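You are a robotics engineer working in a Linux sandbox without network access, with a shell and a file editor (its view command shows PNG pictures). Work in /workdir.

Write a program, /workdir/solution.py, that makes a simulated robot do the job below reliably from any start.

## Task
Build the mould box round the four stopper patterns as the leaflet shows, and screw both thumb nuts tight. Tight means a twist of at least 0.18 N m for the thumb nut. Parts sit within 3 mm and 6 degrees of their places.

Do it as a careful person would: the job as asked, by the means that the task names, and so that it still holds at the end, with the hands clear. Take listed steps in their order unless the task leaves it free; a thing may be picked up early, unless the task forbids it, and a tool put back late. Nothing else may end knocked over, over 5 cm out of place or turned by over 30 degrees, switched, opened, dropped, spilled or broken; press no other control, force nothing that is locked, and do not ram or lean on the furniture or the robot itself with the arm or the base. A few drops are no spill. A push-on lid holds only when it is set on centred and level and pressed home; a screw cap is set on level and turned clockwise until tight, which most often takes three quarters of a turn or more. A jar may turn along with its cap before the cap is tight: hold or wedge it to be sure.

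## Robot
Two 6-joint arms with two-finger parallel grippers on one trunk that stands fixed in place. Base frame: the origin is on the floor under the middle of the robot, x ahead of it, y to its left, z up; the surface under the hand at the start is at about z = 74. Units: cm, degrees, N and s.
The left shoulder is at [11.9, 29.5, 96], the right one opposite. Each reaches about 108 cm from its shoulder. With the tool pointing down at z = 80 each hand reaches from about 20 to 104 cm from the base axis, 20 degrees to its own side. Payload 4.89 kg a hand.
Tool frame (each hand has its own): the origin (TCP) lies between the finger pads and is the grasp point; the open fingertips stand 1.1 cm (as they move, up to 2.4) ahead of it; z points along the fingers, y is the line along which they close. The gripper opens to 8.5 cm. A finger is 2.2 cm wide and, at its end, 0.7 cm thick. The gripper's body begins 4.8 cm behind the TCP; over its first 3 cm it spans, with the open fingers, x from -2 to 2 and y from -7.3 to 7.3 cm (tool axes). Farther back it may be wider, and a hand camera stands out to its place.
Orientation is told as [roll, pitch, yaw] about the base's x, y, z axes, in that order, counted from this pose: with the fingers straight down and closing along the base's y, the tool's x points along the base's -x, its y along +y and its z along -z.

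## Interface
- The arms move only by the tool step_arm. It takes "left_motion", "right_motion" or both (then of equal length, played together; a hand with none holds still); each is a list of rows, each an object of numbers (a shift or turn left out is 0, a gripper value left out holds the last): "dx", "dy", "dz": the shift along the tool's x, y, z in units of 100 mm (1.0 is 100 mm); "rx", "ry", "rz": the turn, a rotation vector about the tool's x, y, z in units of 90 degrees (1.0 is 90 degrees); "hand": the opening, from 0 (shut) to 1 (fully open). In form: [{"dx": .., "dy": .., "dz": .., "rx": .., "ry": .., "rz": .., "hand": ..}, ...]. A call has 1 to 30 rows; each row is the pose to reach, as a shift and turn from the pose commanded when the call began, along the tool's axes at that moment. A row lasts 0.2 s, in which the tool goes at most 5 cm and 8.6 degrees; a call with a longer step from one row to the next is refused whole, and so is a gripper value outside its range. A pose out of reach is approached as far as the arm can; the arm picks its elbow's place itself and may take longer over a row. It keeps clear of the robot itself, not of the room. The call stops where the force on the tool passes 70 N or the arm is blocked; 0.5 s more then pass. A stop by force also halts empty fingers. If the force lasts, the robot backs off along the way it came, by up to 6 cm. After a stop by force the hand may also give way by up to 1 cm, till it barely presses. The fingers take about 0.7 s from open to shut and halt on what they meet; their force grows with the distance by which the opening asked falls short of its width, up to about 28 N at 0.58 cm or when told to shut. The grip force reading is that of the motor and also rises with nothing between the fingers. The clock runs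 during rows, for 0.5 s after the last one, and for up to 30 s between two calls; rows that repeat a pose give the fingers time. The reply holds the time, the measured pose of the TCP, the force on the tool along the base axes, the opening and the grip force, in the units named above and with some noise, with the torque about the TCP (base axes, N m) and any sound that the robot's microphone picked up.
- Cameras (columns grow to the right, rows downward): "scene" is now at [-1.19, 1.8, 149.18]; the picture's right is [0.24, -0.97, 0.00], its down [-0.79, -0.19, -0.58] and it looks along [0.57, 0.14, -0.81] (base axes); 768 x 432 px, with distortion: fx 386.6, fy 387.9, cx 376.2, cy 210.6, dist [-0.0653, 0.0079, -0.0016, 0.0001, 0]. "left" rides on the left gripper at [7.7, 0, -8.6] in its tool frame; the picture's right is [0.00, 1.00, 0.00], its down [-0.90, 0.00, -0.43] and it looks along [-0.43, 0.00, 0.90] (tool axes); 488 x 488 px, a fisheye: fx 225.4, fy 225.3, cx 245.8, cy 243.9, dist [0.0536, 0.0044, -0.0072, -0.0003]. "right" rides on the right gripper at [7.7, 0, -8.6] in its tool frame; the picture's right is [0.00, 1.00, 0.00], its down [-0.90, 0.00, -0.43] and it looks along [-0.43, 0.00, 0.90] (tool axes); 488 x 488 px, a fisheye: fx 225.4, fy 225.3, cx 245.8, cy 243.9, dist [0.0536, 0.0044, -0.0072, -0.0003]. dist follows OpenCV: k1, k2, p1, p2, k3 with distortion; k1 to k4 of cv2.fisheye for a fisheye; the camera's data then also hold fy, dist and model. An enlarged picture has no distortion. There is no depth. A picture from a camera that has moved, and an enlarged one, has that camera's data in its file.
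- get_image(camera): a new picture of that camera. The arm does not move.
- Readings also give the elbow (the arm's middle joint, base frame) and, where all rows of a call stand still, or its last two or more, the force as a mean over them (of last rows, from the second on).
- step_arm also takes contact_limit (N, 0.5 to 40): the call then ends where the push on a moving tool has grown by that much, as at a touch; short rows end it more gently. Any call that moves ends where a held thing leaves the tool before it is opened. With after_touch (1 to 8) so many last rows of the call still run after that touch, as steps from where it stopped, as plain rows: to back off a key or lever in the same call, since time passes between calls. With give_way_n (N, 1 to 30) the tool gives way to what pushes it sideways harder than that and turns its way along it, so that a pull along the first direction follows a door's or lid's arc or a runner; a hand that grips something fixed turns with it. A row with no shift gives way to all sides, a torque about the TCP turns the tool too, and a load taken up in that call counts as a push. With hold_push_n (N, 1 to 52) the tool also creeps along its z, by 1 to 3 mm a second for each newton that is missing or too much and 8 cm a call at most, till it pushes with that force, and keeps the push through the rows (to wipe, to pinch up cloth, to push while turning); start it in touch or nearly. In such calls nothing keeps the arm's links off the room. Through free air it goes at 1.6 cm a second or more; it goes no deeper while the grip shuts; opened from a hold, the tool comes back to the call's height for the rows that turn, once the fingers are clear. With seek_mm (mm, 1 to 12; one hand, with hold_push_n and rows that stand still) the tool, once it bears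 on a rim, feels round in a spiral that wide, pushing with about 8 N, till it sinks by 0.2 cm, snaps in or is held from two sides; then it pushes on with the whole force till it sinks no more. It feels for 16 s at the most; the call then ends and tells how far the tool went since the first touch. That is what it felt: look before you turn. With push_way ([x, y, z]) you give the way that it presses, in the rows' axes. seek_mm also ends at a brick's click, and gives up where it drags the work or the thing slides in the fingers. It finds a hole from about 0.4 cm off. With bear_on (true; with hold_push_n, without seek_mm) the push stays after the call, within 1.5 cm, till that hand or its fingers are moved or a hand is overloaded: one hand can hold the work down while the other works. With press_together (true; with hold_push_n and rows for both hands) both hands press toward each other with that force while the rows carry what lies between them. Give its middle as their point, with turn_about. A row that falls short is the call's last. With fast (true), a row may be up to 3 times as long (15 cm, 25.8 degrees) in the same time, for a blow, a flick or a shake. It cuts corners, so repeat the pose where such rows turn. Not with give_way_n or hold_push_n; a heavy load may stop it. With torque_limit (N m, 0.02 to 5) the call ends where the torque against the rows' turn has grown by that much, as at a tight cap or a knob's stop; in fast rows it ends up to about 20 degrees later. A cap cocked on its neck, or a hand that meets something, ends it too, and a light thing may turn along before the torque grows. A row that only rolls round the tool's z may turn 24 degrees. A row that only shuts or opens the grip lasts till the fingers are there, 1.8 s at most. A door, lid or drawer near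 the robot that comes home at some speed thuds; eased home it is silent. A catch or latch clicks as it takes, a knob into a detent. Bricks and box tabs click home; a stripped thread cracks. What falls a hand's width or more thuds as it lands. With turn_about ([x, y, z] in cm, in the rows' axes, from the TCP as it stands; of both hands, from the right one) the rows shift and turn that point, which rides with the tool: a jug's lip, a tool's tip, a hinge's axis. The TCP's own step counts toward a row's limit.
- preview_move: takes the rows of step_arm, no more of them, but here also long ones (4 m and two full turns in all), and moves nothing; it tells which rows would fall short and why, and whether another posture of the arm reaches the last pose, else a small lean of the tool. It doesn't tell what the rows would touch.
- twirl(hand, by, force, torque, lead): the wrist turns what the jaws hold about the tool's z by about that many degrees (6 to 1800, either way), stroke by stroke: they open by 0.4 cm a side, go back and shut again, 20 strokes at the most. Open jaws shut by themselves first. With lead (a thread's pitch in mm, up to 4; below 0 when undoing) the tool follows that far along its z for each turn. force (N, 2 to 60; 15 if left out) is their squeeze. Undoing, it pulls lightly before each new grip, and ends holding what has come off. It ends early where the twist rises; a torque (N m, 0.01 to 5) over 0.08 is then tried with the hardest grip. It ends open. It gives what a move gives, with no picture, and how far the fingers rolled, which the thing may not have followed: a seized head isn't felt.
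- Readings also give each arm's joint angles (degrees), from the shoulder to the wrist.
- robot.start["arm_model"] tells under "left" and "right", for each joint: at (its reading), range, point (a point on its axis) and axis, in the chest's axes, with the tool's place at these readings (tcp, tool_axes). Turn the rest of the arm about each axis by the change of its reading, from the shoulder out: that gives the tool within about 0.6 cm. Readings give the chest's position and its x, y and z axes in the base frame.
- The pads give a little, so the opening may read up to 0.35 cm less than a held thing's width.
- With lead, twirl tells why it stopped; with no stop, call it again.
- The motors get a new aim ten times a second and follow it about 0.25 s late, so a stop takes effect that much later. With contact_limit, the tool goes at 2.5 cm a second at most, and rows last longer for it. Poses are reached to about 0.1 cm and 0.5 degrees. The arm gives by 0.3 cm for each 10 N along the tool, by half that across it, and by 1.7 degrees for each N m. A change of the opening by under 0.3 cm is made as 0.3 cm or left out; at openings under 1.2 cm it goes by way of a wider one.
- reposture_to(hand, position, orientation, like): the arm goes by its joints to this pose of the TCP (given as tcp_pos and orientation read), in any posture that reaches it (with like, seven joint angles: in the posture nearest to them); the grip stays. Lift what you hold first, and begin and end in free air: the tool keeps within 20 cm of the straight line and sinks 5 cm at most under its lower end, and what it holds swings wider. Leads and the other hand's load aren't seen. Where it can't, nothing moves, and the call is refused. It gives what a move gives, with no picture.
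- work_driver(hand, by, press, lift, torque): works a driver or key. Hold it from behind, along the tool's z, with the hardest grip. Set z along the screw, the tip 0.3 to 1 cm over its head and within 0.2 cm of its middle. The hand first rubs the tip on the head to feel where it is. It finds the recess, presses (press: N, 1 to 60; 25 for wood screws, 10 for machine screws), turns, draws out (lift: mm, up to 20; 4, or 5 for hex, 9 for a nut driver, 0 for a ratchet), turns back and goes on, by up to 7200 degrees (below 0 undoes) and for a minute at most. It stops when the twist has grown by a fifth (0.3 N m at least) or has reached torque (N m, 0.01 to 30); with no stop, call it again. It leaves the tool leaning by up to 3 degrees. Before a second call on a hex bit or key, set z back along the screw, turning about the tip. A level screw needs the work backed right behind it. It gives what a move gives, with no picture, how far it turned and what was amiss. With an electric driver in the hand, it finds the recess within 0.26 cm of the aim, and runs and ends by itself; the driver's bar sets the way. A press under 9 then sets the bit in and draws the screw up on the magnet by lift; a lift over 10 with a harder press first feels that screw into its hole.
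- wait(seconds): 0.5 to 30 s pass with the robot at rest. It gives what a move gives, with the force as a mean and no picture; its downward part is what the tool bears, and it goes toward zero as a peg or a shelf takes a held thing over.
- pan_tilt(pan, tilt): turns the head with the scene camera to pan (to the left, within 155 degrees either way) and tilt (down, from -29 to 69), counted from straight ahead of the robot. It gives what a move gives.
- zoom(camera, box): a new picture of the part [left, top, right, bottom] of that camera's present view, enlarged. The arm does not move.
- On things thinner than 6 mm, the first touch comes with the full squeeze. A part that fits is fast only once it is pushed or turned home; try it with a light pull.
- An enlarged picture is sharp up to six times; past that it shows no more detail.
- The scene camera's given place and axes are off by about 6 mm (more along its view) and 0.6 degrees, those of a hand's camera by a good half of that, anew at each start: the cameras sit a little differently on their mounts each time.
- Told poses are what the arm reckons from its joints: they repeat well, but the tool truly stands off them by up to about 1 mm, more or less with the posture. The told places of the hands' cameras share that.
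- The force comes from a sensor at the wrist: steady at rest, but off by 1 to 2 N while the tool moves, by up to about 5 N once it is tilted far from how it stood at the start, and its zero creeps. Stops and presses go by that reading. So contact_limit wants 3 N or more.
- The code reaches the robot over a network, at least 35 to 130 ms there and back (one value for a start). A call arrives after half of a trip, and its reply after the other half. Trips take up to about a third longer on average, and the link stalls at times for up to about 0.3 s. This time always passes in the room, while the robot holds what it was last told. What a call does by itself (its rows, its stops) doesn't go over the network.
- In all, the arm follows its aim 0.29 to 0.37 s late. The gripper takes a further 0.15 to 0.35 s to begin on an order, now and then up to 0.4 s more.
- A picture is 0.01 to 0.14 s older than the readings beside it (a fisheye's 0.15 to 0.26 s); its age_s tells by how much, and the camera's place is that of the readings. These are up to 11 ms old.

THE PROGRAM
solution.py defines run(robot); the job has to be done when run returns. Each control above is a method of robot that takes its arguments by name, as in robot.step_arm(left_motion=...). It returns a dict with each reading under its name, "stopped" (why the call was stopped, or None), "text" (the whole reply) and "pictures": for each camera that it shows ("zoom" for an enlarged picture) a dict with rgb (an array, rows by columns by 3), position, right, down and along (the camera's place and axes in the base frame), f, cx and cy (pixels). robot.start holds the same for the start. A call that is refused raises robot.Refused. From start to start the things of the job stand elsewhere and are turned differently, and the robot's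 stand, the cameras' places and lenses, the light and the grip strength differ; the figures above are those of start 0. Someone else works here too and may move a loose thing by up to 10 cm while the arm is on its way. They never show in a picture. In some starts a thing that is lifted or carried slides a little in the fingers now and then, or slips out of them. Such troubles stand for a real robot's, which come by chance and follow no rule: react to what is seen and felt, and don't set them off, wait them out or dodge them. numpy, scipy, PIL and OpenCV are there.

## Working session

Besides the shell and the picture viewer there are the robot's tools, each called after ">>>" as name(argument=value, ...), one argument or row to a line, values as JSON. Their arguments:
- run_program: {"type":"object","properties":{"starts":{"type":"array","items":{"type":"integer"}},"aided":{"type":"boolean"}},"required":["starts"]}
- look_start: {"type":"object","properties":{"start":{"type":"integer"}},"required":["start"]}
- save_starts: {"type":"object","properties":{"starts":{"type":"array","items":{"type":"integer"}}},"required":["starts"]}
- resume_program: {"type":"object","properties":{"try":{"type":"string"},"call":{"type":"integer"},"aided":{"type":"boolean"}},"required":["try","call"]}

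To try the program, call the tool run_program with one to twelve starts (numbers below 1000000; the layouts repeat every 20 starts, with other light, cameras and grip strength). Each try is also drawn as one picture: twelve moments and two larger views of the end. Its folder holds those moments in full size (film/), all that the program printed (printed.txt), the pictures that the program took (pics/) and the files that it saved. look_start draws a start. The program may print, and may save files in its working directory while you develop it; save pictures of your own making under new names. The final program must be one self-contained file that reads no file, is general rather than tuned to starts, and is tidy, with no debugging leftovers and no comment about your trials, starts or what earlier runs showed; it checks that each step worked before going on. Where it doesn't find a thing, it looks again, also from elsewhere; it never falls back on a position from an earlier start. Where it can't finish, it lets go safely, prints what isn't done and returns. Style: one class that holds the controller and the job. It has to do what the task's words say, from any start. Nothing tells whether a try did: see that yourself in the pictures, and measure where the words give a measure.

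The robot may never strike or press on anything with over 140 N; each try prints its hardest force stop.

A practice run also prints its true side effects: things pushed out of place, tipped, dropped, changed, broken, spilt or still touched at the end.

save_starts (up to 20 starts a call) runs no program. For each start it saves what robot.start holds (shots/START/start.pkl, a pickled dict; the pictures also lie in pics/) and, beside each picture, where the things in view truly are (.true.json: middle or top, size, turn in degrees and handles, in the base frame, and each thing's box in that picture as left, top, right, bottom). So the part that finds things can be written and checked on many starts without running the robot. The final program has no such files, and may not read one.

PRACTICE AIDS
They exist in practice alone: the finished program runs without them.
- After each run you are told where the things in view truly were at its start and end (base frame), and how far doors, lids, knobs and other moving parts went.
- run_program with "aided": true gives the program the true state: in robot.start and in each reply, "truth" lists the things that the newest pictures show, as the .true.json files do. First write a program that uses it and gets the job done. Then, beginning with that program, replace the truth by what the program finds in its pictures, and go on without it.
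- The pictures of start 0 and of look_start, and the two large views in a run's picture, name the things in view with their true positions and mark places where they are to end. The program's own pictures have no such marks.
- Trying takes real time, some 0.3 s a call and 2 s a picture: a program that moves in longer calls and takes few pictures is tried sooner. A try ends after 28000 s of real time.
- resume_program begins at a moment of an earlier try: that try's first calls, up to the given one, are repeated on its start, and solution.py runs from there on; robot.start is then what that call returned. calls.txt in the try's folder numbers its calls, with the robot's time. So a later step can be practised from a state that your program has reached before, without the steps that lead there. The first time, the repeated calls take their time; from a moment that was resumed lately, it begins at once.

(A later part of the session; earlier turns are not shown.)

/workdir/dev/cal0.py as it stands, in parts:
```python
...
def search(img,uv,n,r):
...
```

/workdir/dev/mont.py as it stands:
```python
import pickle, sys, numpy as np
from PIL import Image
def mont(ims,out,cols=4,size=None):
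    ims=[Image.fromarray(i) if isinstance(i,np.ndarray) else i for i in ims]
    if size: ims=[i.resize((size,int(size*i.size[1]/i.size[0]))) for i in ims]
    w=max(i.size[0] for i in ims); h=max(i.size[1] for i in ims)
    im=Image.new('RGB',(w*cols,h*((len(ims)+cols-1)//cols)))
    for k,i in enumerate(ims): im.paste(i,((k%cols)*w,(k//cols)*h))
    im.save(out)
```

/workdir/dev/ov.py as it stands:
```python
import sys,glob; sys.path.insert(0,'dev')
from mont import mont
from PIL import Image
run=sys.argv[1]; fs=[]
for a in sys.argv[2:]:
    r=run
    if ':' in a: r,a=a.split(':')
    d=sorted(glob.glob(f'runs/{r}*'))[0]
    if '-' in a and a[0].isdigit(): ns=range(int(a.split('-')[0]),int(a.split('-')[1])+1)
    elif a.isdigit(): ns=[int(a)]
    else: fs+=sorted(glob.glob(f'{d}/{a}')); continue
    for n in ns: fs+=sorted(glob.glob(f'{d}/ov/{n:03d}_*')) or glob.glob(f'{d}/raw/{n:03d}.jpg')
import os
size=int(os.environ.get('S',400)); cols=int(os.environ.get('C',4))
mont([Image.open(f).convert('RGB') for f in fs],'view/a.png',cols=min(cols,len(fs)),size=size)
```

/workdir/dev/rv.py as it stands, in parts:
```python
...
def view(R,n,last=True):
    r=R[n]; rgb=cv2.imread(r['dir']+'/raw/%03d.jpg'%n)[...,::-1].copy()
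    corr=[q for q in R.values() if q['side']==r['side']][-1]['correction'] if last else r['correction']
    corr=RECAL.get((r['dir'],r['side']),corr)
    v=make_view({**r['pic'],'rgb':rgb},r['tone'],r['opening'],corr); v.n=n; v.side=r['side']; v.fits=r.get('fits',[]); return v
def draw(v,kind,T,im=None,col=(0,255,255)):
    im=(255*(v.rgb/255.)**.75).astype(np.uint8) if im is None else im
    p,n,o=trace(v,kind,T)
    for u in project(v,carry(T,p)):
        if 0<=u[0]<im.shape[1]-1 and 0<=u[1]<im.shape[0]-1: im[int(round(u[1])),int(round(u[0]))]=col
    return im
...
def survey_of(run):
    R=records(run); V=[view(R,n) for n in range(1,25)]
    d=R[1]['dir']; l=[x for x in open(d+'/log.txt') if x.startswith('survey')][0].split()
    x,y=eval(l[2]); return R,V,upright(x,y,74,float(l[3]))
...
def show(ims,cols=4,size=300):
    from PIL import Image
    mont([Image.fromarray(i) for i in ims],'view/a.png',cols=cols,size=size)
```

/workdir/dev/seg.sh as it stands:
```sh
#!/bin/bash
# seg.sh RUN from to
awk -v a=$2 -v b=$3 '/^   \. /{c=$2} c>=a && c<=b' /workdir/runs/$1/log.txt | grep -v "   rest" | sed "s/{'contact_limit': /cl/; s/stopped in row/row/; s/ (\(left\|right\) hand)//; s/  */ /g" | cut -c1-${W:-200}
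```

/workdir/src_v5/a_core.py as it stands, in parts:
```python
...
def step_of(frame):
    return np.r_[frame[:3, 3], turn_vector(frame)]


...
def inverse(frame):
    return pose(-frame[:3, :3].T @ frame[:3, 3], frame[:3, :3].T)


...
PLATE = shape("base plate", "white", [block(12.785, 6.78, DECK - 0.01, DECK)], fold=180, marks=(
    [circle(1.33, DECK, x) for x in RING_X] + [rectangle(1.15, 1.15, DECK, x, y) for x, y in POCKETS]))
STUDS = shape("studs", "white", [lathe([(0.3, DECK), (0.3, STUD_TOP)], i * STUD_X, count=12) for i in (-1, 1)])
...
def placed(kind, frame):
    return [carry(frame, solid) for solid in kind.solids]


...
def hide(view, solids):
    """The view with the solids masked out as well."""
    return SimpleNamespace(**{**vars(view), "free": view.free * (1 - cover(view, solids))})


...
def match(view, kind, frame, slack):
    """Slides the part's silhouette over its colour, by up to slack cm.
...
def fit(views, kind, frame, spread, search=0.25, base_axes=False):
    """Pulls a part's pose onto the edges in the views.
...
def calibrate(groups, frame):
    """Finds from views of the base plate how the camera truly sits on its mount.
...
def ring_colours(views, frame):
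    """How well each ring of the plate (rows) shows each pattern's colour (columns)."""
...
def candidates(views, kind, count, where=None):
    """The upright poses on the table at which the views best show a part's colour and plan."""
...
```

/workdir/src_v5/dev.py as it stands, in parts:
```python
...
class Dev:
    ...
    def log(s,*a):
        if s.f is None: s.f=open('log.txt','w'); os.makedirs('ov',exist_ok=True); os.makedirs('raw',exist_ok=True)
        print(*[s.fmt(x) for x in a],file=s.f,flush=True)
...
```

View /workdir/view/a.png

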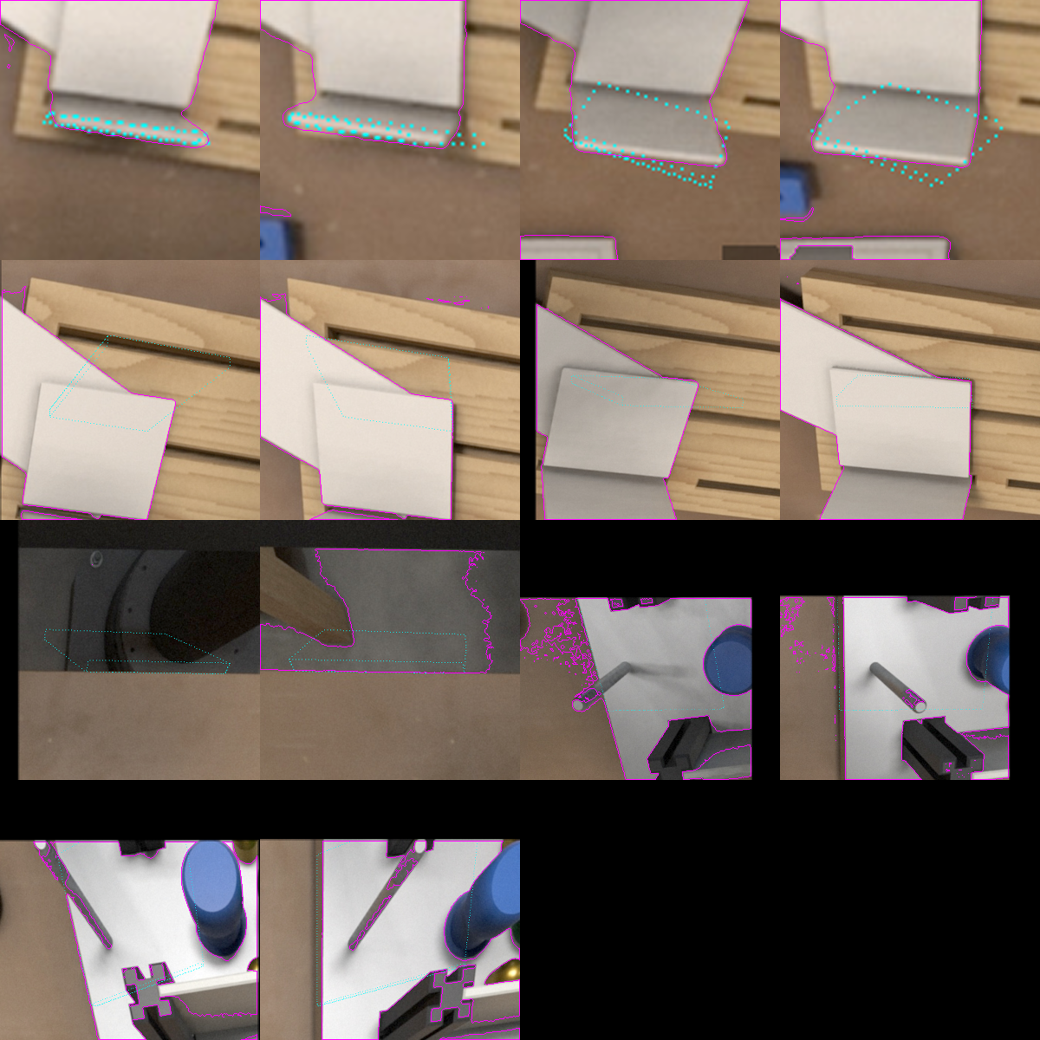

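```bash
cd /workdir && cat > dev/t44.py <<'E'
import re,glob,collections
rows=collections.defaultdict(list)
for p in sorted(glob.glob('runs/01[3467]_*/log.txt')):
    L=open(p).read().split('\n'); prev=None
    loc=[i for i,l in enumerate(L) if l.startswith('located')]
    for i in loc:
        l=L[i]
        m=re.match(r'located (.+?) \[([\d, ]+)\] (\[.*?\]) tilt ([\d.]+) .* scores ([\d.]+)',l)
        if not m: continue
        nxt=[x for x in L[i+1:i+400] if x.startswith(('located','=====','TROUBLE'))][:1]
        if not nxt or not nxt[0].startswith('====='): continue
        # outcome
        out='?'
        for x in L[i+1:]:
            if x.startswith('TROUBLE'): out=x.split('(')[1][5:40]; break
            if 'fit held' in x: out='ok'; break
            if x.startswith('located'): out='drag?'; break
        rows['wall' if 'wall' in m[1] else 'bar' if 'bar' in m[1] else 'other'].append((float(m[5]),out,p[5:-8],m[2].split()[-1],m[1],m[3]))
for k,v in rows.items():
    v.sort(); print(k,len(v),'median',v[len(v)//2][0])
    for r in v:
        if r[0]<(.86 if k=='wall' else .78): print('  ',*r)
E
python dev/t44.py | cut -c1-130; sed -n 255,273p runs/016_start44/log.txt | cut -c1-150
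```

```text
other 136 median 0.98
wall 60 median 0.85
   0.7 left arm was stopped on its way: it 016_start55 328 short wall [22.66,-29.76,82.23]
   0.7 left arm was stopped on its way: it 016_start55 430 short wall [23.67,-50.99,79.1]
   0.7 short wall did not stay in its plac 016_start55 231 short wall [25.57,-34.34,86.32]
   0.71 left arm was stopped on its way: it 016_start55 422 short wall [22.41,-40.35,82.3]
   0.71 ok 016_start55 284 short wall [22.59,-25.78,82.09]
   0.71 ok 016_start59 211 long wall [48.49,50.84,76.]
   0.71 short wall did not stay in its plac 016_start55 336 short wall [22.4,-32.16,80.65]
   0.71 short wall is not where it was') 016_start55 357 short wall [24.12,-54.28,81.3]
   0.72 left arm was stopped on its way: it 016_start55 385 short wall [21.61,-44.22,78.66]
   0.72 ok 014_start3 261 long wall [55.26,40.94,77.51]
   0.73 fingers missed the short wall') 016_start55 374 short wall [22.37,-45.01,81.3]
   0.73 fingers missed the short wall') 016_start55 393 short wall [21.54,-47.98,78.53]
   0.73 ok 014_start4 254 short wall [70.43,35.02,75.99]
   0.74 ok 016_start54 209 short wall [57.86,19.47,76.07]
   0.75 fingers missed the short wall') 014_start4 244 short wall [70.7,34.94,76.02]
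   0.75 ok 016_start54 232 short wall [60.48,33.74,77.44]
   0.76 fingers missed the short wall') 016_start55 404 short wall [21.3,-45.26,77.58]
   0.76 short wall is not where it was') 014_start15 250 short wall [73.03,43.78,77.38]
   0.78 right hand met something') 016_start55 243 short wall [50.69,3.29,75.19]
   0.79 ok 014_start5 333 long wall [47.22,-12.74,74.25]
   0.79 ok 016_start57 262 short wall [73.92,40.29,77.43]
   0.79 ok 016_start59 230 short wall [59.89,54.11,77.45]
   0.8 fingers missed the short wall') 014_start4 290 short wall [48.12,-2.91,74.32]
   0.8 ok 014_start1 169 long wall [64.19,9.18,76.24]
   0.8 ok 014_start1 192 long wall [49.46,6.26,74.27]
   0.81 ok 014_start0 196 long wall [55.49,40.1,76.09]
   0.81 ok 014_start17 263 short wall [75.86,49.91,77.43]
   0.82 fingers missed the short wall') 014_start4 270 short wall [48.54,-2.61,74.34]
   0.82 ok 014_start15 259 short wall [71.7,34.25,77.37]
   0.84 ok 016_start50 263 long wall [61.85,30.74,74.19]
   0.85 fingers missed the long wall') 014_start0 250 long wall [54.69,39.56,76.05]
   0.85 ok 016_start46 198 short wall [66.76,47.89,77.44]
bar 18 median 0.93
   . 256 r t425 n8  [58.96,14.5,100.99] [0.3,-18.2,0.] e [-0.04,-0.05,-0.01] F [-1.9,1.,1.4] M [-0.13,-0.22,-0.04] w 8.47 0.10  
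   . 258 r t427 n9  [58.94,-3.41,101.01] [-0.1,-18.4,0.2] e [-0.06,0.04,0.01] F [-2.1,1.,0.9] M [-0.13,-0.27,-0.04] w 8.47 0.00  
   . 260 r t430 n9  [77.,-3.44,101.03] [-0.1,-0.3,0.2] e [-0.,0.01,0.03] F [-0.2,0.3,0.4] M [-0.04,-0.07,-0.01] w 8.47 0.10  
   rest locating dome [71.31,5.63,75.64] tilt 95.26 yaw 68.20 q 0.84 sup 0.00 score 0.35
   rest locating dome [71.34,5.61,75.5] tilt 96.62 yaw 68.09 q 0.85 sup 0.00 score 0.35
   rest locating dome [71.13,5.7,75.53] tilt 82.45 yaw -113.23 q 0.83 sup 0.00 score 0.35
   rest locating dome [71.15,5.83,76.79] tilt 24.09 yaw 0.23 q 0.85 sup 0.00 score 0.35
   rest locating dome [65.6,3.21,83.31] tilt 10.74 yaw 0.36 q 0.00 sup 0.08 score 0.05
   rest locating dome [66.06,3.58,83.] tilt 85.82 yaw 12.30 q 0.13 sup 0.15 score 0.16
   rest locating dome [66.04,3.8,82.94] tilt 85.96 yaw -156.67 q 0.10 sup 0.17 score 0.16
   rest locating dome [67.25,7.14,80.84] tilt 75.39 yaw -94.04 q 0.12 sup 0.27 score 0.23
   rest locating dome [67.45,7.18,80.9] tilt 70.40 yaw 84.63 q 0.12 sup 0.28 score 0.24
   rest locating dome [71.37,5.58,75.35] tilt 98.51 yaw 68.58 q 0.85 sup 0.00 score 0.35
   rest locating dome [71.35,5.66,75.58] tilt 180.00 yaw 70.46 q 0.71 sup 0.00 score 0.40
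   rest locating dome [67.43,7.17,80.92] tilt 65.31 yaw 81.94 q 0.12 sup 0.25 score 0.22
   rest locating dome [67.38,7.3,81.09] tilt 0.00 yaw 79.59 q 0.12 sup 0.24 score 0.27
   rest locating dome [66.71,3.27,81.95] tilt 79.98 yaw -1.57 q 0 sup 0.06 score 0.04
   rest locating dome [65.7,3.13,83.46] tilt 0.00 yaw 14.02 q 0.00 sup 0.07 score 0.10
located locating dome [104, 105, 106, 107] none scores 0.40 0.27 0.16
```

```bash
cd /workdir && dev/seg.sh 016_start50 1000 1110 | grep -v "   rest" | grep -E "fit|plan|located|TROUBLE|=====|twirl|STOP|left |SLIDE" | cut -c1-190 | head -60
```

```text
 fit plate #371 base plate [71.55,1.41,74.] yaw 92.56 d [0.02,0.09,0.03] [-0.,-0.,-0.04] q 0.00 sup 1.00
 fit held #372 thumb nut [72.22,-9.81,85.39] yaw 2.48 d [-0.02,0.,-0.41] [0.11,1.4,-0.03] q 0.00 sup 0.90
SLIDE [-0.02,0.,-0.41,0.11,1.4,-0.03] 0.35 0.90
 fit plate #373 base plate [71.54,1.41,74.02] yaw 92.57 d [0.,0.01,0.02] [0.,0.,0.02] q 0.00 sup 0.99
 fit held #374 thumb nut [72.16,-9.84,84.42] yaw 2.45 d [0.,-0.,0.] [-0.13,-0.19,-0.03] q 0.00 sup 0.91
 . 1017 r t1890 n17 cl4} [72.01,-10.1,86.66] [0.2,-1.4,2.6] e [0.03,0.,0.59] F [-0.9,-0.1,-0.2] M [-0.13,-0.06,0.02] w 2.74 21.10 STOP row 11: touch 
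touch: left 0.69 of 0.90
turned: left 0.59
 . 1019 r t1960 n0 twirl 1850 0.06 [71.88,-10.06,86.41] [1.1,0.4,-137.1] e [0.12,0.23,-0.15] F [-1.2,0.,1.1] M [-0.03,-0.2,0.02] w 4.14 0.00 rolled 920.0
 . 1020 r t2024 n0 twirl 930 0.06 [71.84,-10.06,86.09] [1.1,0.,-137.] e [-0.04,0.,-0.32] F [-0.8,0.9,0.9] M [-0.17,-0.12,0.] w 4.14 0.00 rolled 900.0
twirled: left 0.12
 fit seated #375 thumb nut [72.12,-9.81,82.66] yaw 92.57 d [-0.04,-0.07,-0.16] [0.48,0.17,0.] q 0.00 sup 0.50
 fit seated #376 thumb nut [72.17,-9.77,82.92] yaw 92.59 d [0.,-0.13,0.1] [1.03,1.32,0.] q 0.00 sup 0.32
 fit seated #377 thumb nut [72.,-9.86,82.57] yaw 92.59 d [-0.08,0.05,-0.25] [0.82,1.86,-0.] q 0.00 sup 0.33
located thumb nut [378, 379, 380, 381] [72.3,-9.76,83.76] tilt 0.00 yaw 93.19 scores 0.94 0.30 0.30
located thumb nut [382, 383, 384, 385] [72.31,-9.78,83.74] tilt 0.00 yaw -16.00 scores 0.87 0.49 0.18
===== thumb nut [-11.2,0.]
plan thumb nut right [72.31,-9.78,83.74] pitch 0 slant 0 edge False steps 0 room 0.62 cost 1.05 direct False ROUGH w 2.72 open 3.92 shift 0 base 1.05 z [-0.,0.,-1.] y [-0.24,0.97,0.]
 fit part #386 thumb nut [72.17,-9.67,83.04] yaw -16.00 d [-0.17,0.07,-0.] [-0.,0.,0.] q 0.81 sup 0.77
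 fit part #387 thumb nut [72.16,-9.66,83.04] yaw -16.00 d [-0.01,0.01,-0.] [-0.,0.,0.] q 0.82 sup 0.80
 fit held #388 thumb nut [72.23,-9.62,82.86] yaw -16.26 d [-0.12,0.34,-0.2] [0.73,1.06,-0.02] q 0.00 sup 0.89
 fit held #388 thumb nut [72.28,-9.59,82.79] yaw -16.28 d [0.04,0.04,-0.07] [0.78,-0.11,-0.02] q 0.00 sup 0.88
 . 1053 r t2085 n6 cl20} [72.13,-9.63,88.67] [-0.1,0.,13.9] e [-0.09,0.23,-0.14] F [-1.,-0.1,0.4] M [-0.03,-0.16,0.01] w 1.67 0.00 STOP row 6: the held thing left the tool; 
TROUBLE LookupError('the thumb nut slipped out of the fingers')
located thumb nut [389, 390, 391, 392] [72.2,-9.76,83.76] tilt 0.00 yaw 78.59 scores 0.92 0.40 0.30
located thumb nut [393, 394, 395, 396] [72.21,-9.74,83.77] tilt 0.00 yaw 7.28 scores 0.88 0.35 0.18
===== thumb nut [-11.2,0.]
plan thumb nut right [72.21,-9.74,83.77] pitch 0 slant 0 edge False steps 0 room 0.66 cost 1.06 direct False ROUGH w 2.72 open 3.92 shift 0 base 1.05 z [-0.,0.,-1.] y [-0.38,0.93,0.]
 fit part #397 thumb nut [71.99,-9.66,83.07] yaw 7.28 d [-0.21,0.11,-0.] [-0.,0.,-0.] q 0.80 sup 0.73
 fit part #398 thumb nut [72.01,-9.63,83.07] yaw 7.28 d [0.03,0.03,-0.] [-0.,0.,0.] q 0.82 sup 0.83
 fit held #399 thumb nut [72.09,-9.59,82.86] yaw 7.06 d [-0.,0.35,-0.2] [0.53,0.3,0.] q 0.00 sup 0.87
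 fit held #399 thumb nut [72.12,-9.55,82.8] yaw 7.09 d [0.04,0.03,-0.06] [0.94,-0.04,0.02] q 0.00 sup 0.89
 . 1079 r t2136 n6 cl20} [72.02,-9.57,88.89] [-0.1,0.,22.2] e [-0.07,0.25,0.02] F [-1.1,0.2,0.3] M [-0.07,-0.16,0.] w 1.71 0.00 STOP row 6: the held thing left the tool; 
TROUBLE LookupError('the thumb nut slipped out of the fingers')
located thumb nut [400, 401, 402, 403] [72.1,-9.76,83.78] tilt 0.00 yaw 119.60 scores 0.94 0.31 0.31
located thumb nut [404, 405, 406, 407] [72.09,-9.75,83.69] tilt 2.07 yaw -13.21 scores 0.83 0.47 0.37
===== thumb nut [11.2,0.]
plan thumb nut right [60.6,-18.3,74.69] pitch -0.00 slant 0 edge False steps 0 room 4.64 cost 1.26 direct True
 fit part #408 thumb nut [60.44,-18.17,74.] yaw -0.00 d [-0.16,0.13,0.] [0.,0.,-0.] q 0.92 sup 0.99
 fit part #409 thumb nut [60.46,-18.17,74.] yaw 0.00 d [0.03,0.,0.] [0.,0.,0.] q 0.91 sup 0.96
 fit held #410 thumb nut [60.41,-17.83,74.] yaw 14.93 d [-0.01,0.32,0.] [0.05,-0.01,0.01] q 0.00 sup 0.90
 fit held #410 thumb nut [60.42,-17.8,73.99] yaw 14.92 d [0.02,0.02,-0.01] [0.96,-0.39,-0.01] q 0.00 sup 0.89
 . 1104 r t2186 n3 [60.43,-18.17,79.77] [0.2,0.2,15.] e [-0.02,0.,0.03] F [-1.1,0.3,0.7] M [-0.09,-0.18,0.01] w 3.76 0.10 STOP left the tool (dev) 
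TROUBLE LookupError('the thumb nut slipped out of the fingers')
```

```bash
cd /workdir && dev/seg.sh 016_start46 500 545 | grep -E "fit|plan|located|TROUBLE|=====" | cut -c1-170 | head -20
```

```text
located short wall [182, 183, 184, 185] [66.76,47.89,77.45] tilt 180.00 yaw 87.13 scores 0.96 0.43 0.43
===== short wall [-8.5,0.]
plan short wall left [66.76,47.89,77.45] pitch 0.00 slant 0 edge False steps 0 room 3.13 cost 0.20 direct True
 fit part #186 short wall [66.74,46.99,80.45] yaw 87.18 d [-0.9,0.03,-0.] [0.,-0.,-0.05] q 0.72 sup 0.81
plan short wall left [66.74,46.99,77.45] pitch 0.00 slant 0 edge False steps 0 room 3.13 cost 0.20 direct True
 fit part #187 short wall [66.78,47.91,80.45] yaw 87.24 d [0.92,-0.01,-0.] [0.,0.,-0.06] q 0.80 sup 0.80
plan short wall left [66.78,47.91,77.45] pitch 0.00 slant 0 edge False steps 0 room 3.13 cost 0.20 direct True
 fit part #188 short wall [66.8,47.93,80.45] yaw 87.23 d [0.02,0.02,-0.] [0.,-0.,0.01] q 0.84 sup 0.92
 fit part #189 short wall [66.71,46.36,80.45] yaw 87.20 d [-1.58,-0.02,-0.] [0.,0.,0.03] q 0.62 sup 0.82
plan short wall left [66.71,46.36,77.45] pitch 0.00 slant 0 edge False steps 0 room 2.91 cost 0.20 direct True
 fit part #190 short wall [66.79,47.9,80.45] yaw 87.20 d [1.55,0.01,-0.] [0.,0.,-0.] q 0.77 sup 0.79
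plan short wall left [66.79,47.9,77.45] pitch 0.00 slant 0 edge False steps 0 room 3.13 cost 0.20 direct True
TROUBLE LookupError('the short wall did not stay in its place')
located short wall [191, 192, 193, 194] [66.77,47.93,77.5] tilt 180.00 yaw 87.16 scores 0.98 0.75 0.71
located short wall [195, 196, 197, 198] [66.76,47.89,77.44] tilt 0.00 yaw 87.15 scores 0.85 0.54 0.43
===== short wall [-8.5,0.]
plan short wall left [66.76,47.89,77.44] pitch 0.00 slant 0 edge False steps 0 room 3.12 cost 0.20 direct True
 fit part #199 short wall [66.78,47.95,74.44] yaw 87.24 d [0.06,-0.02,0.] [0.06,0.,0.09] q 0.81 sup 0.86
 fit part #200 short wall [66.49,46.77,74.44] yaw 87.16 d [-1.2,0.23,0.] [2.17,-0.,-0.08] q 0.56 sup 0.78
plan short wall left [66.61,46.76,77.44] pitch 0.00 slant 0 edge False steps 0 room 3.12 cost 0.22 direct True
```

```bash
cd /workdir && grep -E "fit held|^plan" runs/016_start50/log.txt | awk '/^plan/{s=$0; sub(/\[.*/,"",s); n=0; next} {n++; if(n==1) print s, $3, $(NF-5), $(NF-4), $NF}' | cut -c1-110 | column -c 220; grep calibrated runs/016_start50/log.txt; S=400 C=4 python dev/ov.py 016_start46 186-189 016_start50:372-372 016_start50:375-375 016_start50:409-410
```

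```text
calibrated right [-0.08,0.3,0.2,0.18,-0.4,-0.15] [71.48,1.49] 92.52 0.90
calibrated left [-0.35,-0.39,-0.05,0.15,0.81,-0.35] [71.23,1.34] 92.77 0.99bash: column: command not found
```

View /workdir/view/a.png

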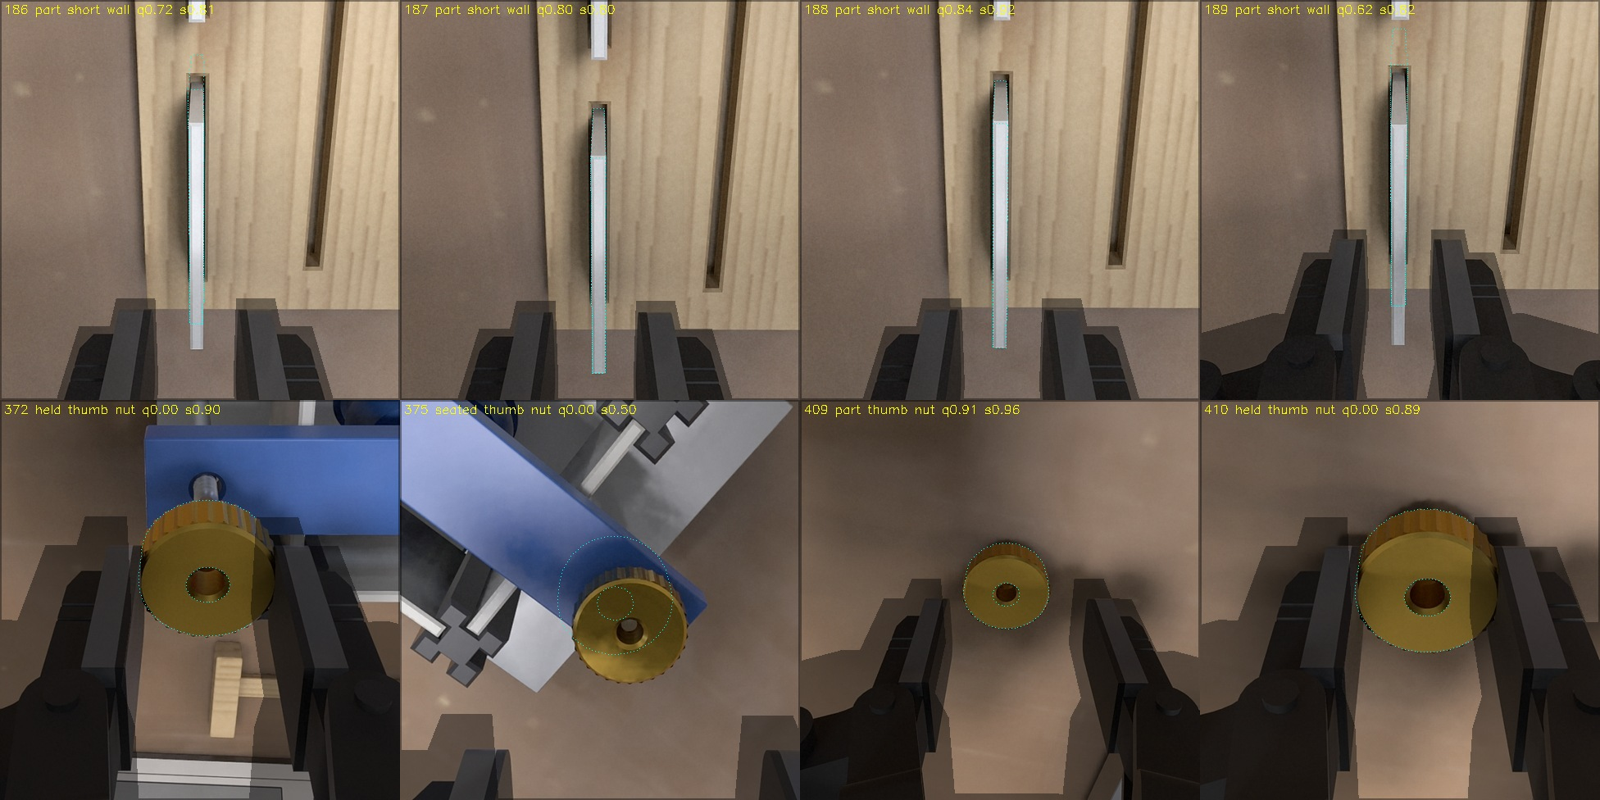

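```bash
cd /workdir && cat > dev/t45.py <<'E'
import re,glob,sys,numpy as np
for p in sorted(glob.glob('runs/0[12][0-9]_*/log.txt')):
    if p[5:8]<'012' or p[5:8]=='015': continue
    L=open(p).read().split('\n'); cal={}; d={'left':[],'right':[]}; side=None; first=False
    for l in L:
        if l.startswith('calibrated'): w=l.split(); cal[w[1]]=(float(w[-1]),eval(w[3]))
        if l.startswith('plan'): side='left' if ' left ' in l else 'right'; first='pitch 0.00 slant 0' in l.replace('-0.00','0.00') and 'wall' not in l and 'bar' not in l
        m=re.search(r'fit held .* d (\[.*?\]) ',l)
        if m and first: d[side].append(eval(m[1])[1]); first=False
    if len(cal)==2:
        off=np.hypot(*np.subtract(cal['left'][1],cal['right'][1])); md={s:np.median(v) if v else 0 for s,v in d.items()}
        if min(c[0] for c in cal.values())<.97 or off>.15 or max(abs(x) for x in md.values())>.07: print(p[5:-8],'sup',cal['left'][0],cal['right'][0],'off %.2f'%off,'dy %.2f %.2f'%(md['left'],md['right']))
E
python dev/t45.py; ls -d runs/01[23467]_* | wc -l; grep -n "calibrate" dev/*.py | cut -c1-120 | head; sed -n 1,40p dev/rv.py
```

```text
012_start17 sup 1.0 0.91 off 0.11 dy -0.02 0.00
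012_start2 sup 0.99 0.99 off 0.16 dy 0.00 -0.02
012_start5 sup 1.0 1.0 off 0.17 dy 0.01 0.00
013_start16 sup 0.99 1.0 off 0.15 dy -0.02 0.02
013_start18 sup 1.0 0.93 off 0.16 dy 0.01 0.00
013_start3 sup 1.0 0.97 off 0.22 dy -0.04 -0.02
014_start16 sup 0.99 1.0 off 0.16 dy -0.01 -0.01
014_start17 sup 1.0 0.92 off 0.17 dy -0.01 0.00
014_start2 sup 0.99 0.99 off 0.18 dy -0.02 -0.01
014_start3 sup 1.0 0.99 off 0.23 dy -0.04 -0.04
014_start4 sup 1.0 0.99 off 0.16 dy 0.02 -0.03
014_start5 sup 1.0 1.0 off 0.18 dy 0.00 -0.02
016_start41 sup 1.0 1.0 off 0.18 dy -0.01 0.00
016_start50 sup 0.99 0.9 off 0.29 dy 0.00 0.33
016_start54 sup 1.0 0.99 off 0.22 dy 0.01 0.01
016_start55 sup 1.0 0.96 off 0.13 dy -0.02 -0.01
016_start57 sup 1.0 1.0 off 0.17 dy 0.00 0.00
016_start59 sup 0.99 1.0 off 0.20 dy -0.02 -0.02
44
dev/e1.py:39:a.between('def fit_along(','def calibrate(','''def fit_along(views, kind, frame, spread, reach, **options):
dev/recal.py:9:        c,p,s=calibrate([V[:1],V[1:4],V[4:7],V[7:]],pl); g=calibrate.guess
dev/t1.py:20:        t0=time.time(); corr,F,sup=calibrate([v for v in V if v.side==h and (v.tag=='cal' or len(trace(v,PL
dev/t45.py:6:        if l.startswith('calibrated'): w=l.split(); cal[w[1]]=(float(w[-1]),eval(w[3]))
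import sys,pickle,time,glob,json; sys.path[:0]=['src','dev']
from a_core import *
import a_core
from mont import mont
np.set_printoptions(precision=2,suppress=True,linewidth=200)
KINDS={k.name:k for k in LOOSE_KINDS+[PLATE]}
import os
RECAL=pickle.load(open('dev/recal.pkl','rb')) if os.path.exists('dev/recal.pkl') else {}
def records(run):
    d=sorted(glob.glob(f'runs/{run}*'),key=len)[0]; R={r['n']:r for r in pickle.load(open(d+'/views.pkl','rb'))}
    for r in R.values(): r['dir']=d
    return R
def view(R,n,last=True):
    r=R[n]; rgb=cv2.imread(r['dir']+'/raw/%03d.jpg'%n)[...,::-1].copy()
    corr=[q for q in R.values() if q['side']==r['side']][-1]['correction'] if last else r['correction']
    corr=RECAL.get((r['dir'],r['side']),corr)
    v=make_view({**r['pic'],'rgb':rgb},r['tone'],r['opening'],corr); v.n=n; v.side=r['side']; v.fits=r.get('fits',[]); return v
def draw(v,kind,T,im=None,col=(0,255,255)):
    im=(255*(v.rgb/255.)**.75).astype(np.uint8) if im is None else im
    p,n,o=trace(v,kind,T)
    for u in project(v,carry(T,p)):
        if 0<=u[0]<im.shape[1]-1 and 0<=u[1]<im.shape[0]-1: im[int(round(u[1])),int(round(u[0]))]=col
    return im
def classes(v):
    out=np.zeros(v.rgb.shape,np.float32)
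    for c,col in dict(table=(90,60,40),white=(255,255,255),black=(255,0,255),red=(255,0,0),green=(0,255,0),blue=(0,0,255),yellow=(255,255,0),orange=(255,128,0)).items():
        s=colour_score(v,c)[...,None]; out=out*(1-s)+s*np.array(col)
    return (out*(0.3+0.7*v.free[...,None])).astype(np.uint8)
class _D:
    verbose=False
    def log(s,*a):
        if s.verbose: print(*[np.round(x,2) if isinstance(x,(float,np.ndarray)) else x for x in a])
a_core.dev=_D()
KINDS.update({k.name:k for k in WALLS})
def survey_of(run):
    R=records(run); V=[view(R,n) for n in range(1,25)]
    d=R[1]['dir']; l=[x for x in open(d+'/log.txt') if x.startswith('survey')][0].split()
    x,y=eval(l[2]); return R,V,upright(x,y,74,float(l[3]))
def search_of(run,n):
    R=records(run+'/' if False else run); s=R[n]['search']; V=[view(R,m) for m in s['views']]
```

```bash
cd /workdir && cat dev/recal.py; cat > dev/t46.py <<'E'
from rv import *
run=sys.argv[1]; R,V,pl=survey_of(run); ims=[]
for n in range(25,33):
    v=view(R,n); v0=view(R,n,False); v0=hide(v0,placed(STUDS,pl))
    seen,s=fit([v0],PLATE,pl,(1,1,.5,0,0,2),search=.8)
    print(n,v.side,step_of(inverse(pl)@seen),s)
    ims.append(draw(v0,PLATE,seen))
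from t28 import show
show(ims,4,400)
E
python dev/t46.py 016_start50
```

```text
from rv import *
np.set_printoptions(precision=3)
print(turn_vector(MOUNT))
out=dict(RECAL)
for run in sys.argv[1:]:
    R=records(run); pl=[f['after'] for r in R.values() for f in r.get('fits',[]) if f['tag']=='plate'][0]; pl=upright(*pl[:2,3],74,yaw_of(pl))
    for n0 in (25,33):
        V=[hide(view(R,n,False) if (R[n]['dir'],R[n]['side']) not in RECAL else view(R,n),placed(STUDS,pl)) for n in range(n0,n0+8)]
        c,p,s=calibrate([V[:1],V[1:4],V[4:7],V[7:]],pl); g=calibrate.guess
        print(run,R[n0]['side'],c,'%.2f'%s,g[9:].reshape(-1,3)[:,2]); out[(R[n0]['dir'],R[n0]['side'])]=c
pickle.dump(out,open('dev/recal.pkl','wb'))
25 right [ 0.42  0.06 -0.01 -0.   -0.   -0.3 ] 0.9999999999999901
26 right [-0.53 -0.68  0.07 -0.    0.   -0.21] 0.9978161184439092
27 right [ 0.45  0.09  0.06 -0.   -0.   -0.27] 0.9999999999999909
28 right [-0.72  0.49  0.06  0.    0.   -0.23] 0.990173634817246
29 right [-0.64  0.45  0.09  0.    0.   -0.24] 0.9980036659091249
30 right [ 0.33  0.13  0.1  -0.   -0.   -0.28] 0.991720396985646
31 right [-0.44 -0.54  0.07 -0.    0.   -0.19] 0.9841376888513038
32 right [ 0.41  0.08  0.17 -0.   -0.   -0.22] 0.9999999999999902
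```

View /workdir/view/a.png

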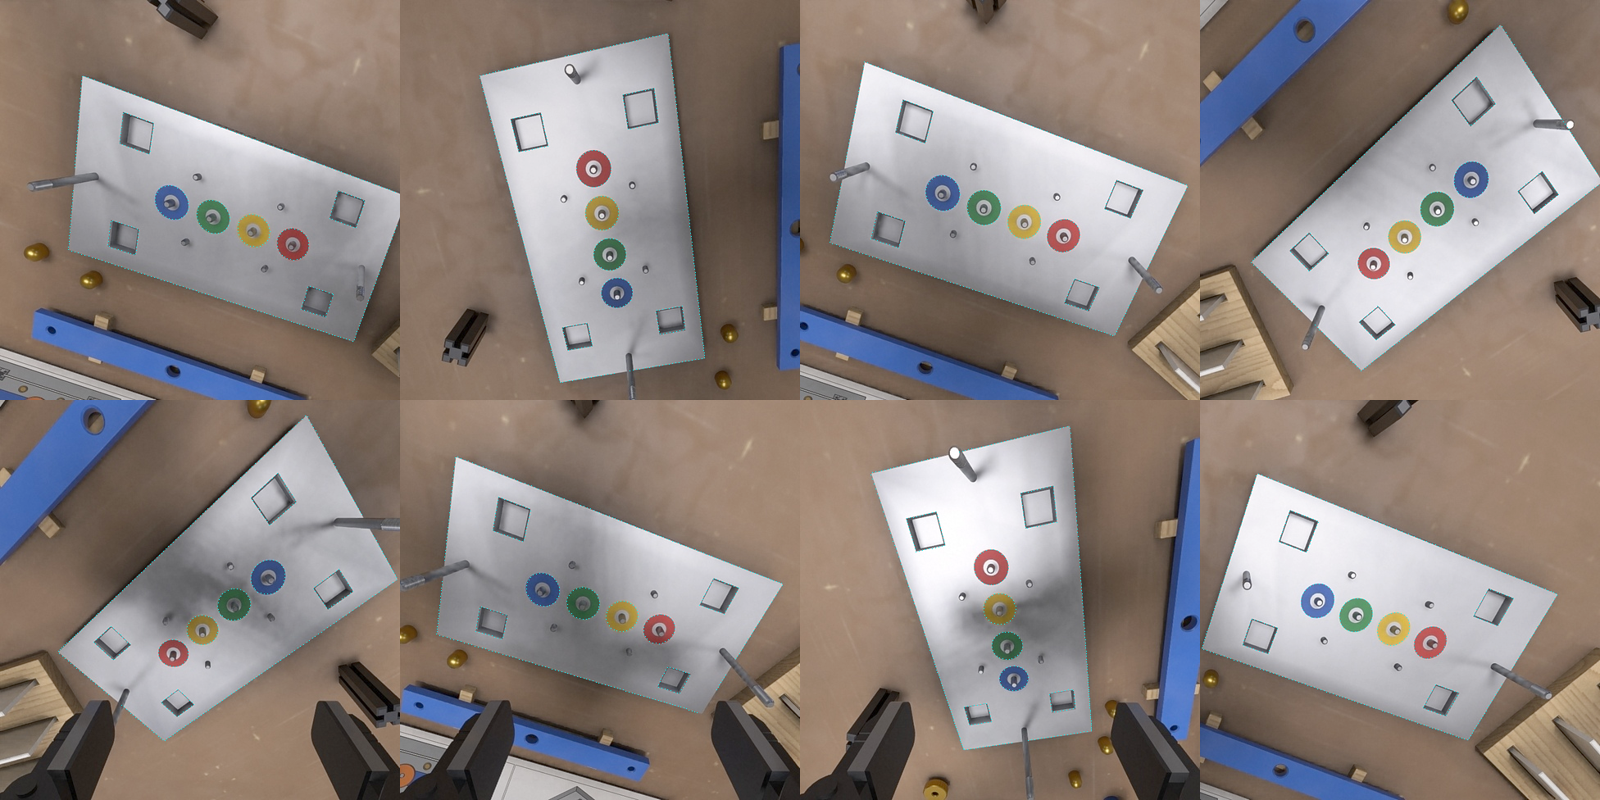

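```bash
cd /workdir && cat > dev/t47.py <<'E'
from rv import *
np.set_printoptions(precision=3)
for run in sys.argv[1:]:
    R,V,pl=survey_of(run); V=[view(R,n,False) for n in range(1,25)]
    found=candidates(V,PLATE,4); pl0=found[int(np.argmax([ring_colours(V,f).max(0).min() for f in found]))]
    print(run,'start off',step_of(inverse(pl)@pl0))
    W=[hide(view(R,n,False),placed(STUDS,pl0)) for n in range(25,33)]
    print([round(fit([v],PLATE,pl0,(1,1,.5,0,0,2),search=.8)[1],2) for v in W])
    for P in (pl0,pl):
        t=time.time(); c,p,s=calibrate([W[:1],W[1:4],W[4:7],W[7:]],P); print(c,p[:2,3],s,'%.1fs'%(time.time()-t))
E
python dev/t47.py 016_start50 012_start17 013_start18 016_start55; grep -n -m14 "^   \." runs/016_start50/log.txt >/dev/null; sed -n '/^   \. 5[0-9] /p;/^   \. 6[0-9] /p;/^   \. 7[0-2] /p' runs/016_start50/log.txt | cut -c1-120
```

```text
016_start50 start off [ 0.437 -0.492  0.     0.     0.    -0.27 ]
[1.0, 0.39, 1.0, 0.2, 0.26, 0.98, 0.35, 1.0]
[-0.083  0.303  0.197  0.179 -0.4   -0.148] [71.48   1.493] 0.8905133203378818 0.9s
[-0.41  -0.038  0.036  0.14  -0.356 -0.177] [71.267  1.076] 0.9958715596330275 0.5s
012_start17 start off [-0.559 -0.342  0.     0.     0.     0.22 ]
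[0.28, 0.99, 0.33, 1.0, 0.97, 0.4, 0.98, 0.4]
[-0.232  0.098 -0.53   0.051 -0.714  1.2  ] [67.167 19.336] 0.9125717932354818 0.7s
[-0.387  0.121 -0.569  0.051 -0.228  0.156] [67.    19.584] 0.9880309786435109 0.5s
013_start18 start off [ 0.775 -0.044  0.     0.     0.    -1.34 ]
[1.0, 0.49, 1.0, 0.5, 0.47, 1.0, 1.0, 1.0]
[-0.262  0.142 -0.837  0.128 -0.314  0.049] [62.119  0.246] 0.9299589603283174 0.5s
[-0.255  0.136 -0.836  0.124 -0.322  0.059] [62.116  0.248] 0.9890658426432137 0.5s
016_start55 start off [ 0.046 -0.349  0.     0.     0.     0.21 ]
[1.0, 1.0, 1.0, 1.0, 1.0, 0.98, 0.99, 0.99]
[ 0.128  0.033  0.218  0.093  0.084 -0.275] [49.594 12.533] 0.9635369188696444 0.5s
[ 0.128  0.033  0.218  0.093  0.084 -0.275] [49.594 12.533] 0.9637648131267093 0.5s
   . 51 r t58 n4  [79.95,-3.95,108.01] [0.1,-19.8,-0.1] e [-0.05,0.05,0.01] F [-0.5,0.2,-0.1] M [-0.05,-0.04,-0.02] w 8.
   . 53 r t62 n9  [67.58,11.97,106.76] [-0.2,-0.1,21.8] e [-0.05,-0.05,-0.04] F [-0.1,-0.2,0.4] M [0.03,-0.02,-0.02] w 8
   . 55 r t66 n19  [71.69,1.86,106.78] [0.1,0.,-98.3] e [-0.01,0.06,-0.02] F [-0.1,0.,0.8] M [-0.02,0.,-0.01] w 8.51 0.0
   . 57 r t71 n19  [71.74,1.83,106.76] [0.1,-0.1,21.6] e [0.04,0.03,-0.04] F [0.1,0.2,0.] M [-0.03,0.02,-0.01] w 8.51 0.
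   . 59 r t75 n19  [71.72,1.83,106.84] [0.1,-0.1,141.9] e [0.02,0.03,0.04] F [0.,-0.2,0.6] M [0.02,0.01,-0.01] w 8.51 0.
   . 61 r t78 n8  [71.69,1.76,89.79] [0.1,-0.1,141.9] e [-0.01,-0.04,-0.01] F [0.1,0.2,0.6] M [-0.03,0.02,0.] w 8.51 0.1
   . 63 r t82 n19  [71.67,1.78,89.79] [0.1,-0.1,21.9] e [-0.03,-0.02,-0.01] F [-0.2,-0.2,0.1] M [0.03,0.,0.] w 8.51 0.00
   . 65 r t87 n19  [71.71,1.79,89.84] [0.1,-0.1,-98.4] e [0.01,-0.01,0.04] F [0.2,-0.1,0.6] M [0.,0.03,0.] w 8.51 0.00  
   . 67 r t91 n19  [75.74,-8.4,106.78] [-0.4,0.,21.7] e [-0.02,0.02,-0.02] F [0.1,-0.2,0.5] M [0.01,0.02,-0.02] w 8.51 0
   . 69 r t97 n21  [41.98,-61.98,107.94] [-0.1,0.1,-0.1] e [-0.02,0.02,-0.06] F [-0.3,0.1,0.4] M [-0.03,-0.02,-0.01] w 8
   . 70 l t101 n19  [75.15,11.81,106.78] [-0.2,0.2,-20.] e [-0.05,-0.03,-0.02] F [0.2,0.3,0.3] M [-0.05,0.04,0.] w 8.51 
   . 72 l t106 n19  [71.5,1.46,106.8] [0.1,-0.3,-139.9] e [0.02,-0.03,-0.] F [0.2,0.2,0.3] M [-0.03,0.02,-0.01] w 8.51 0
```

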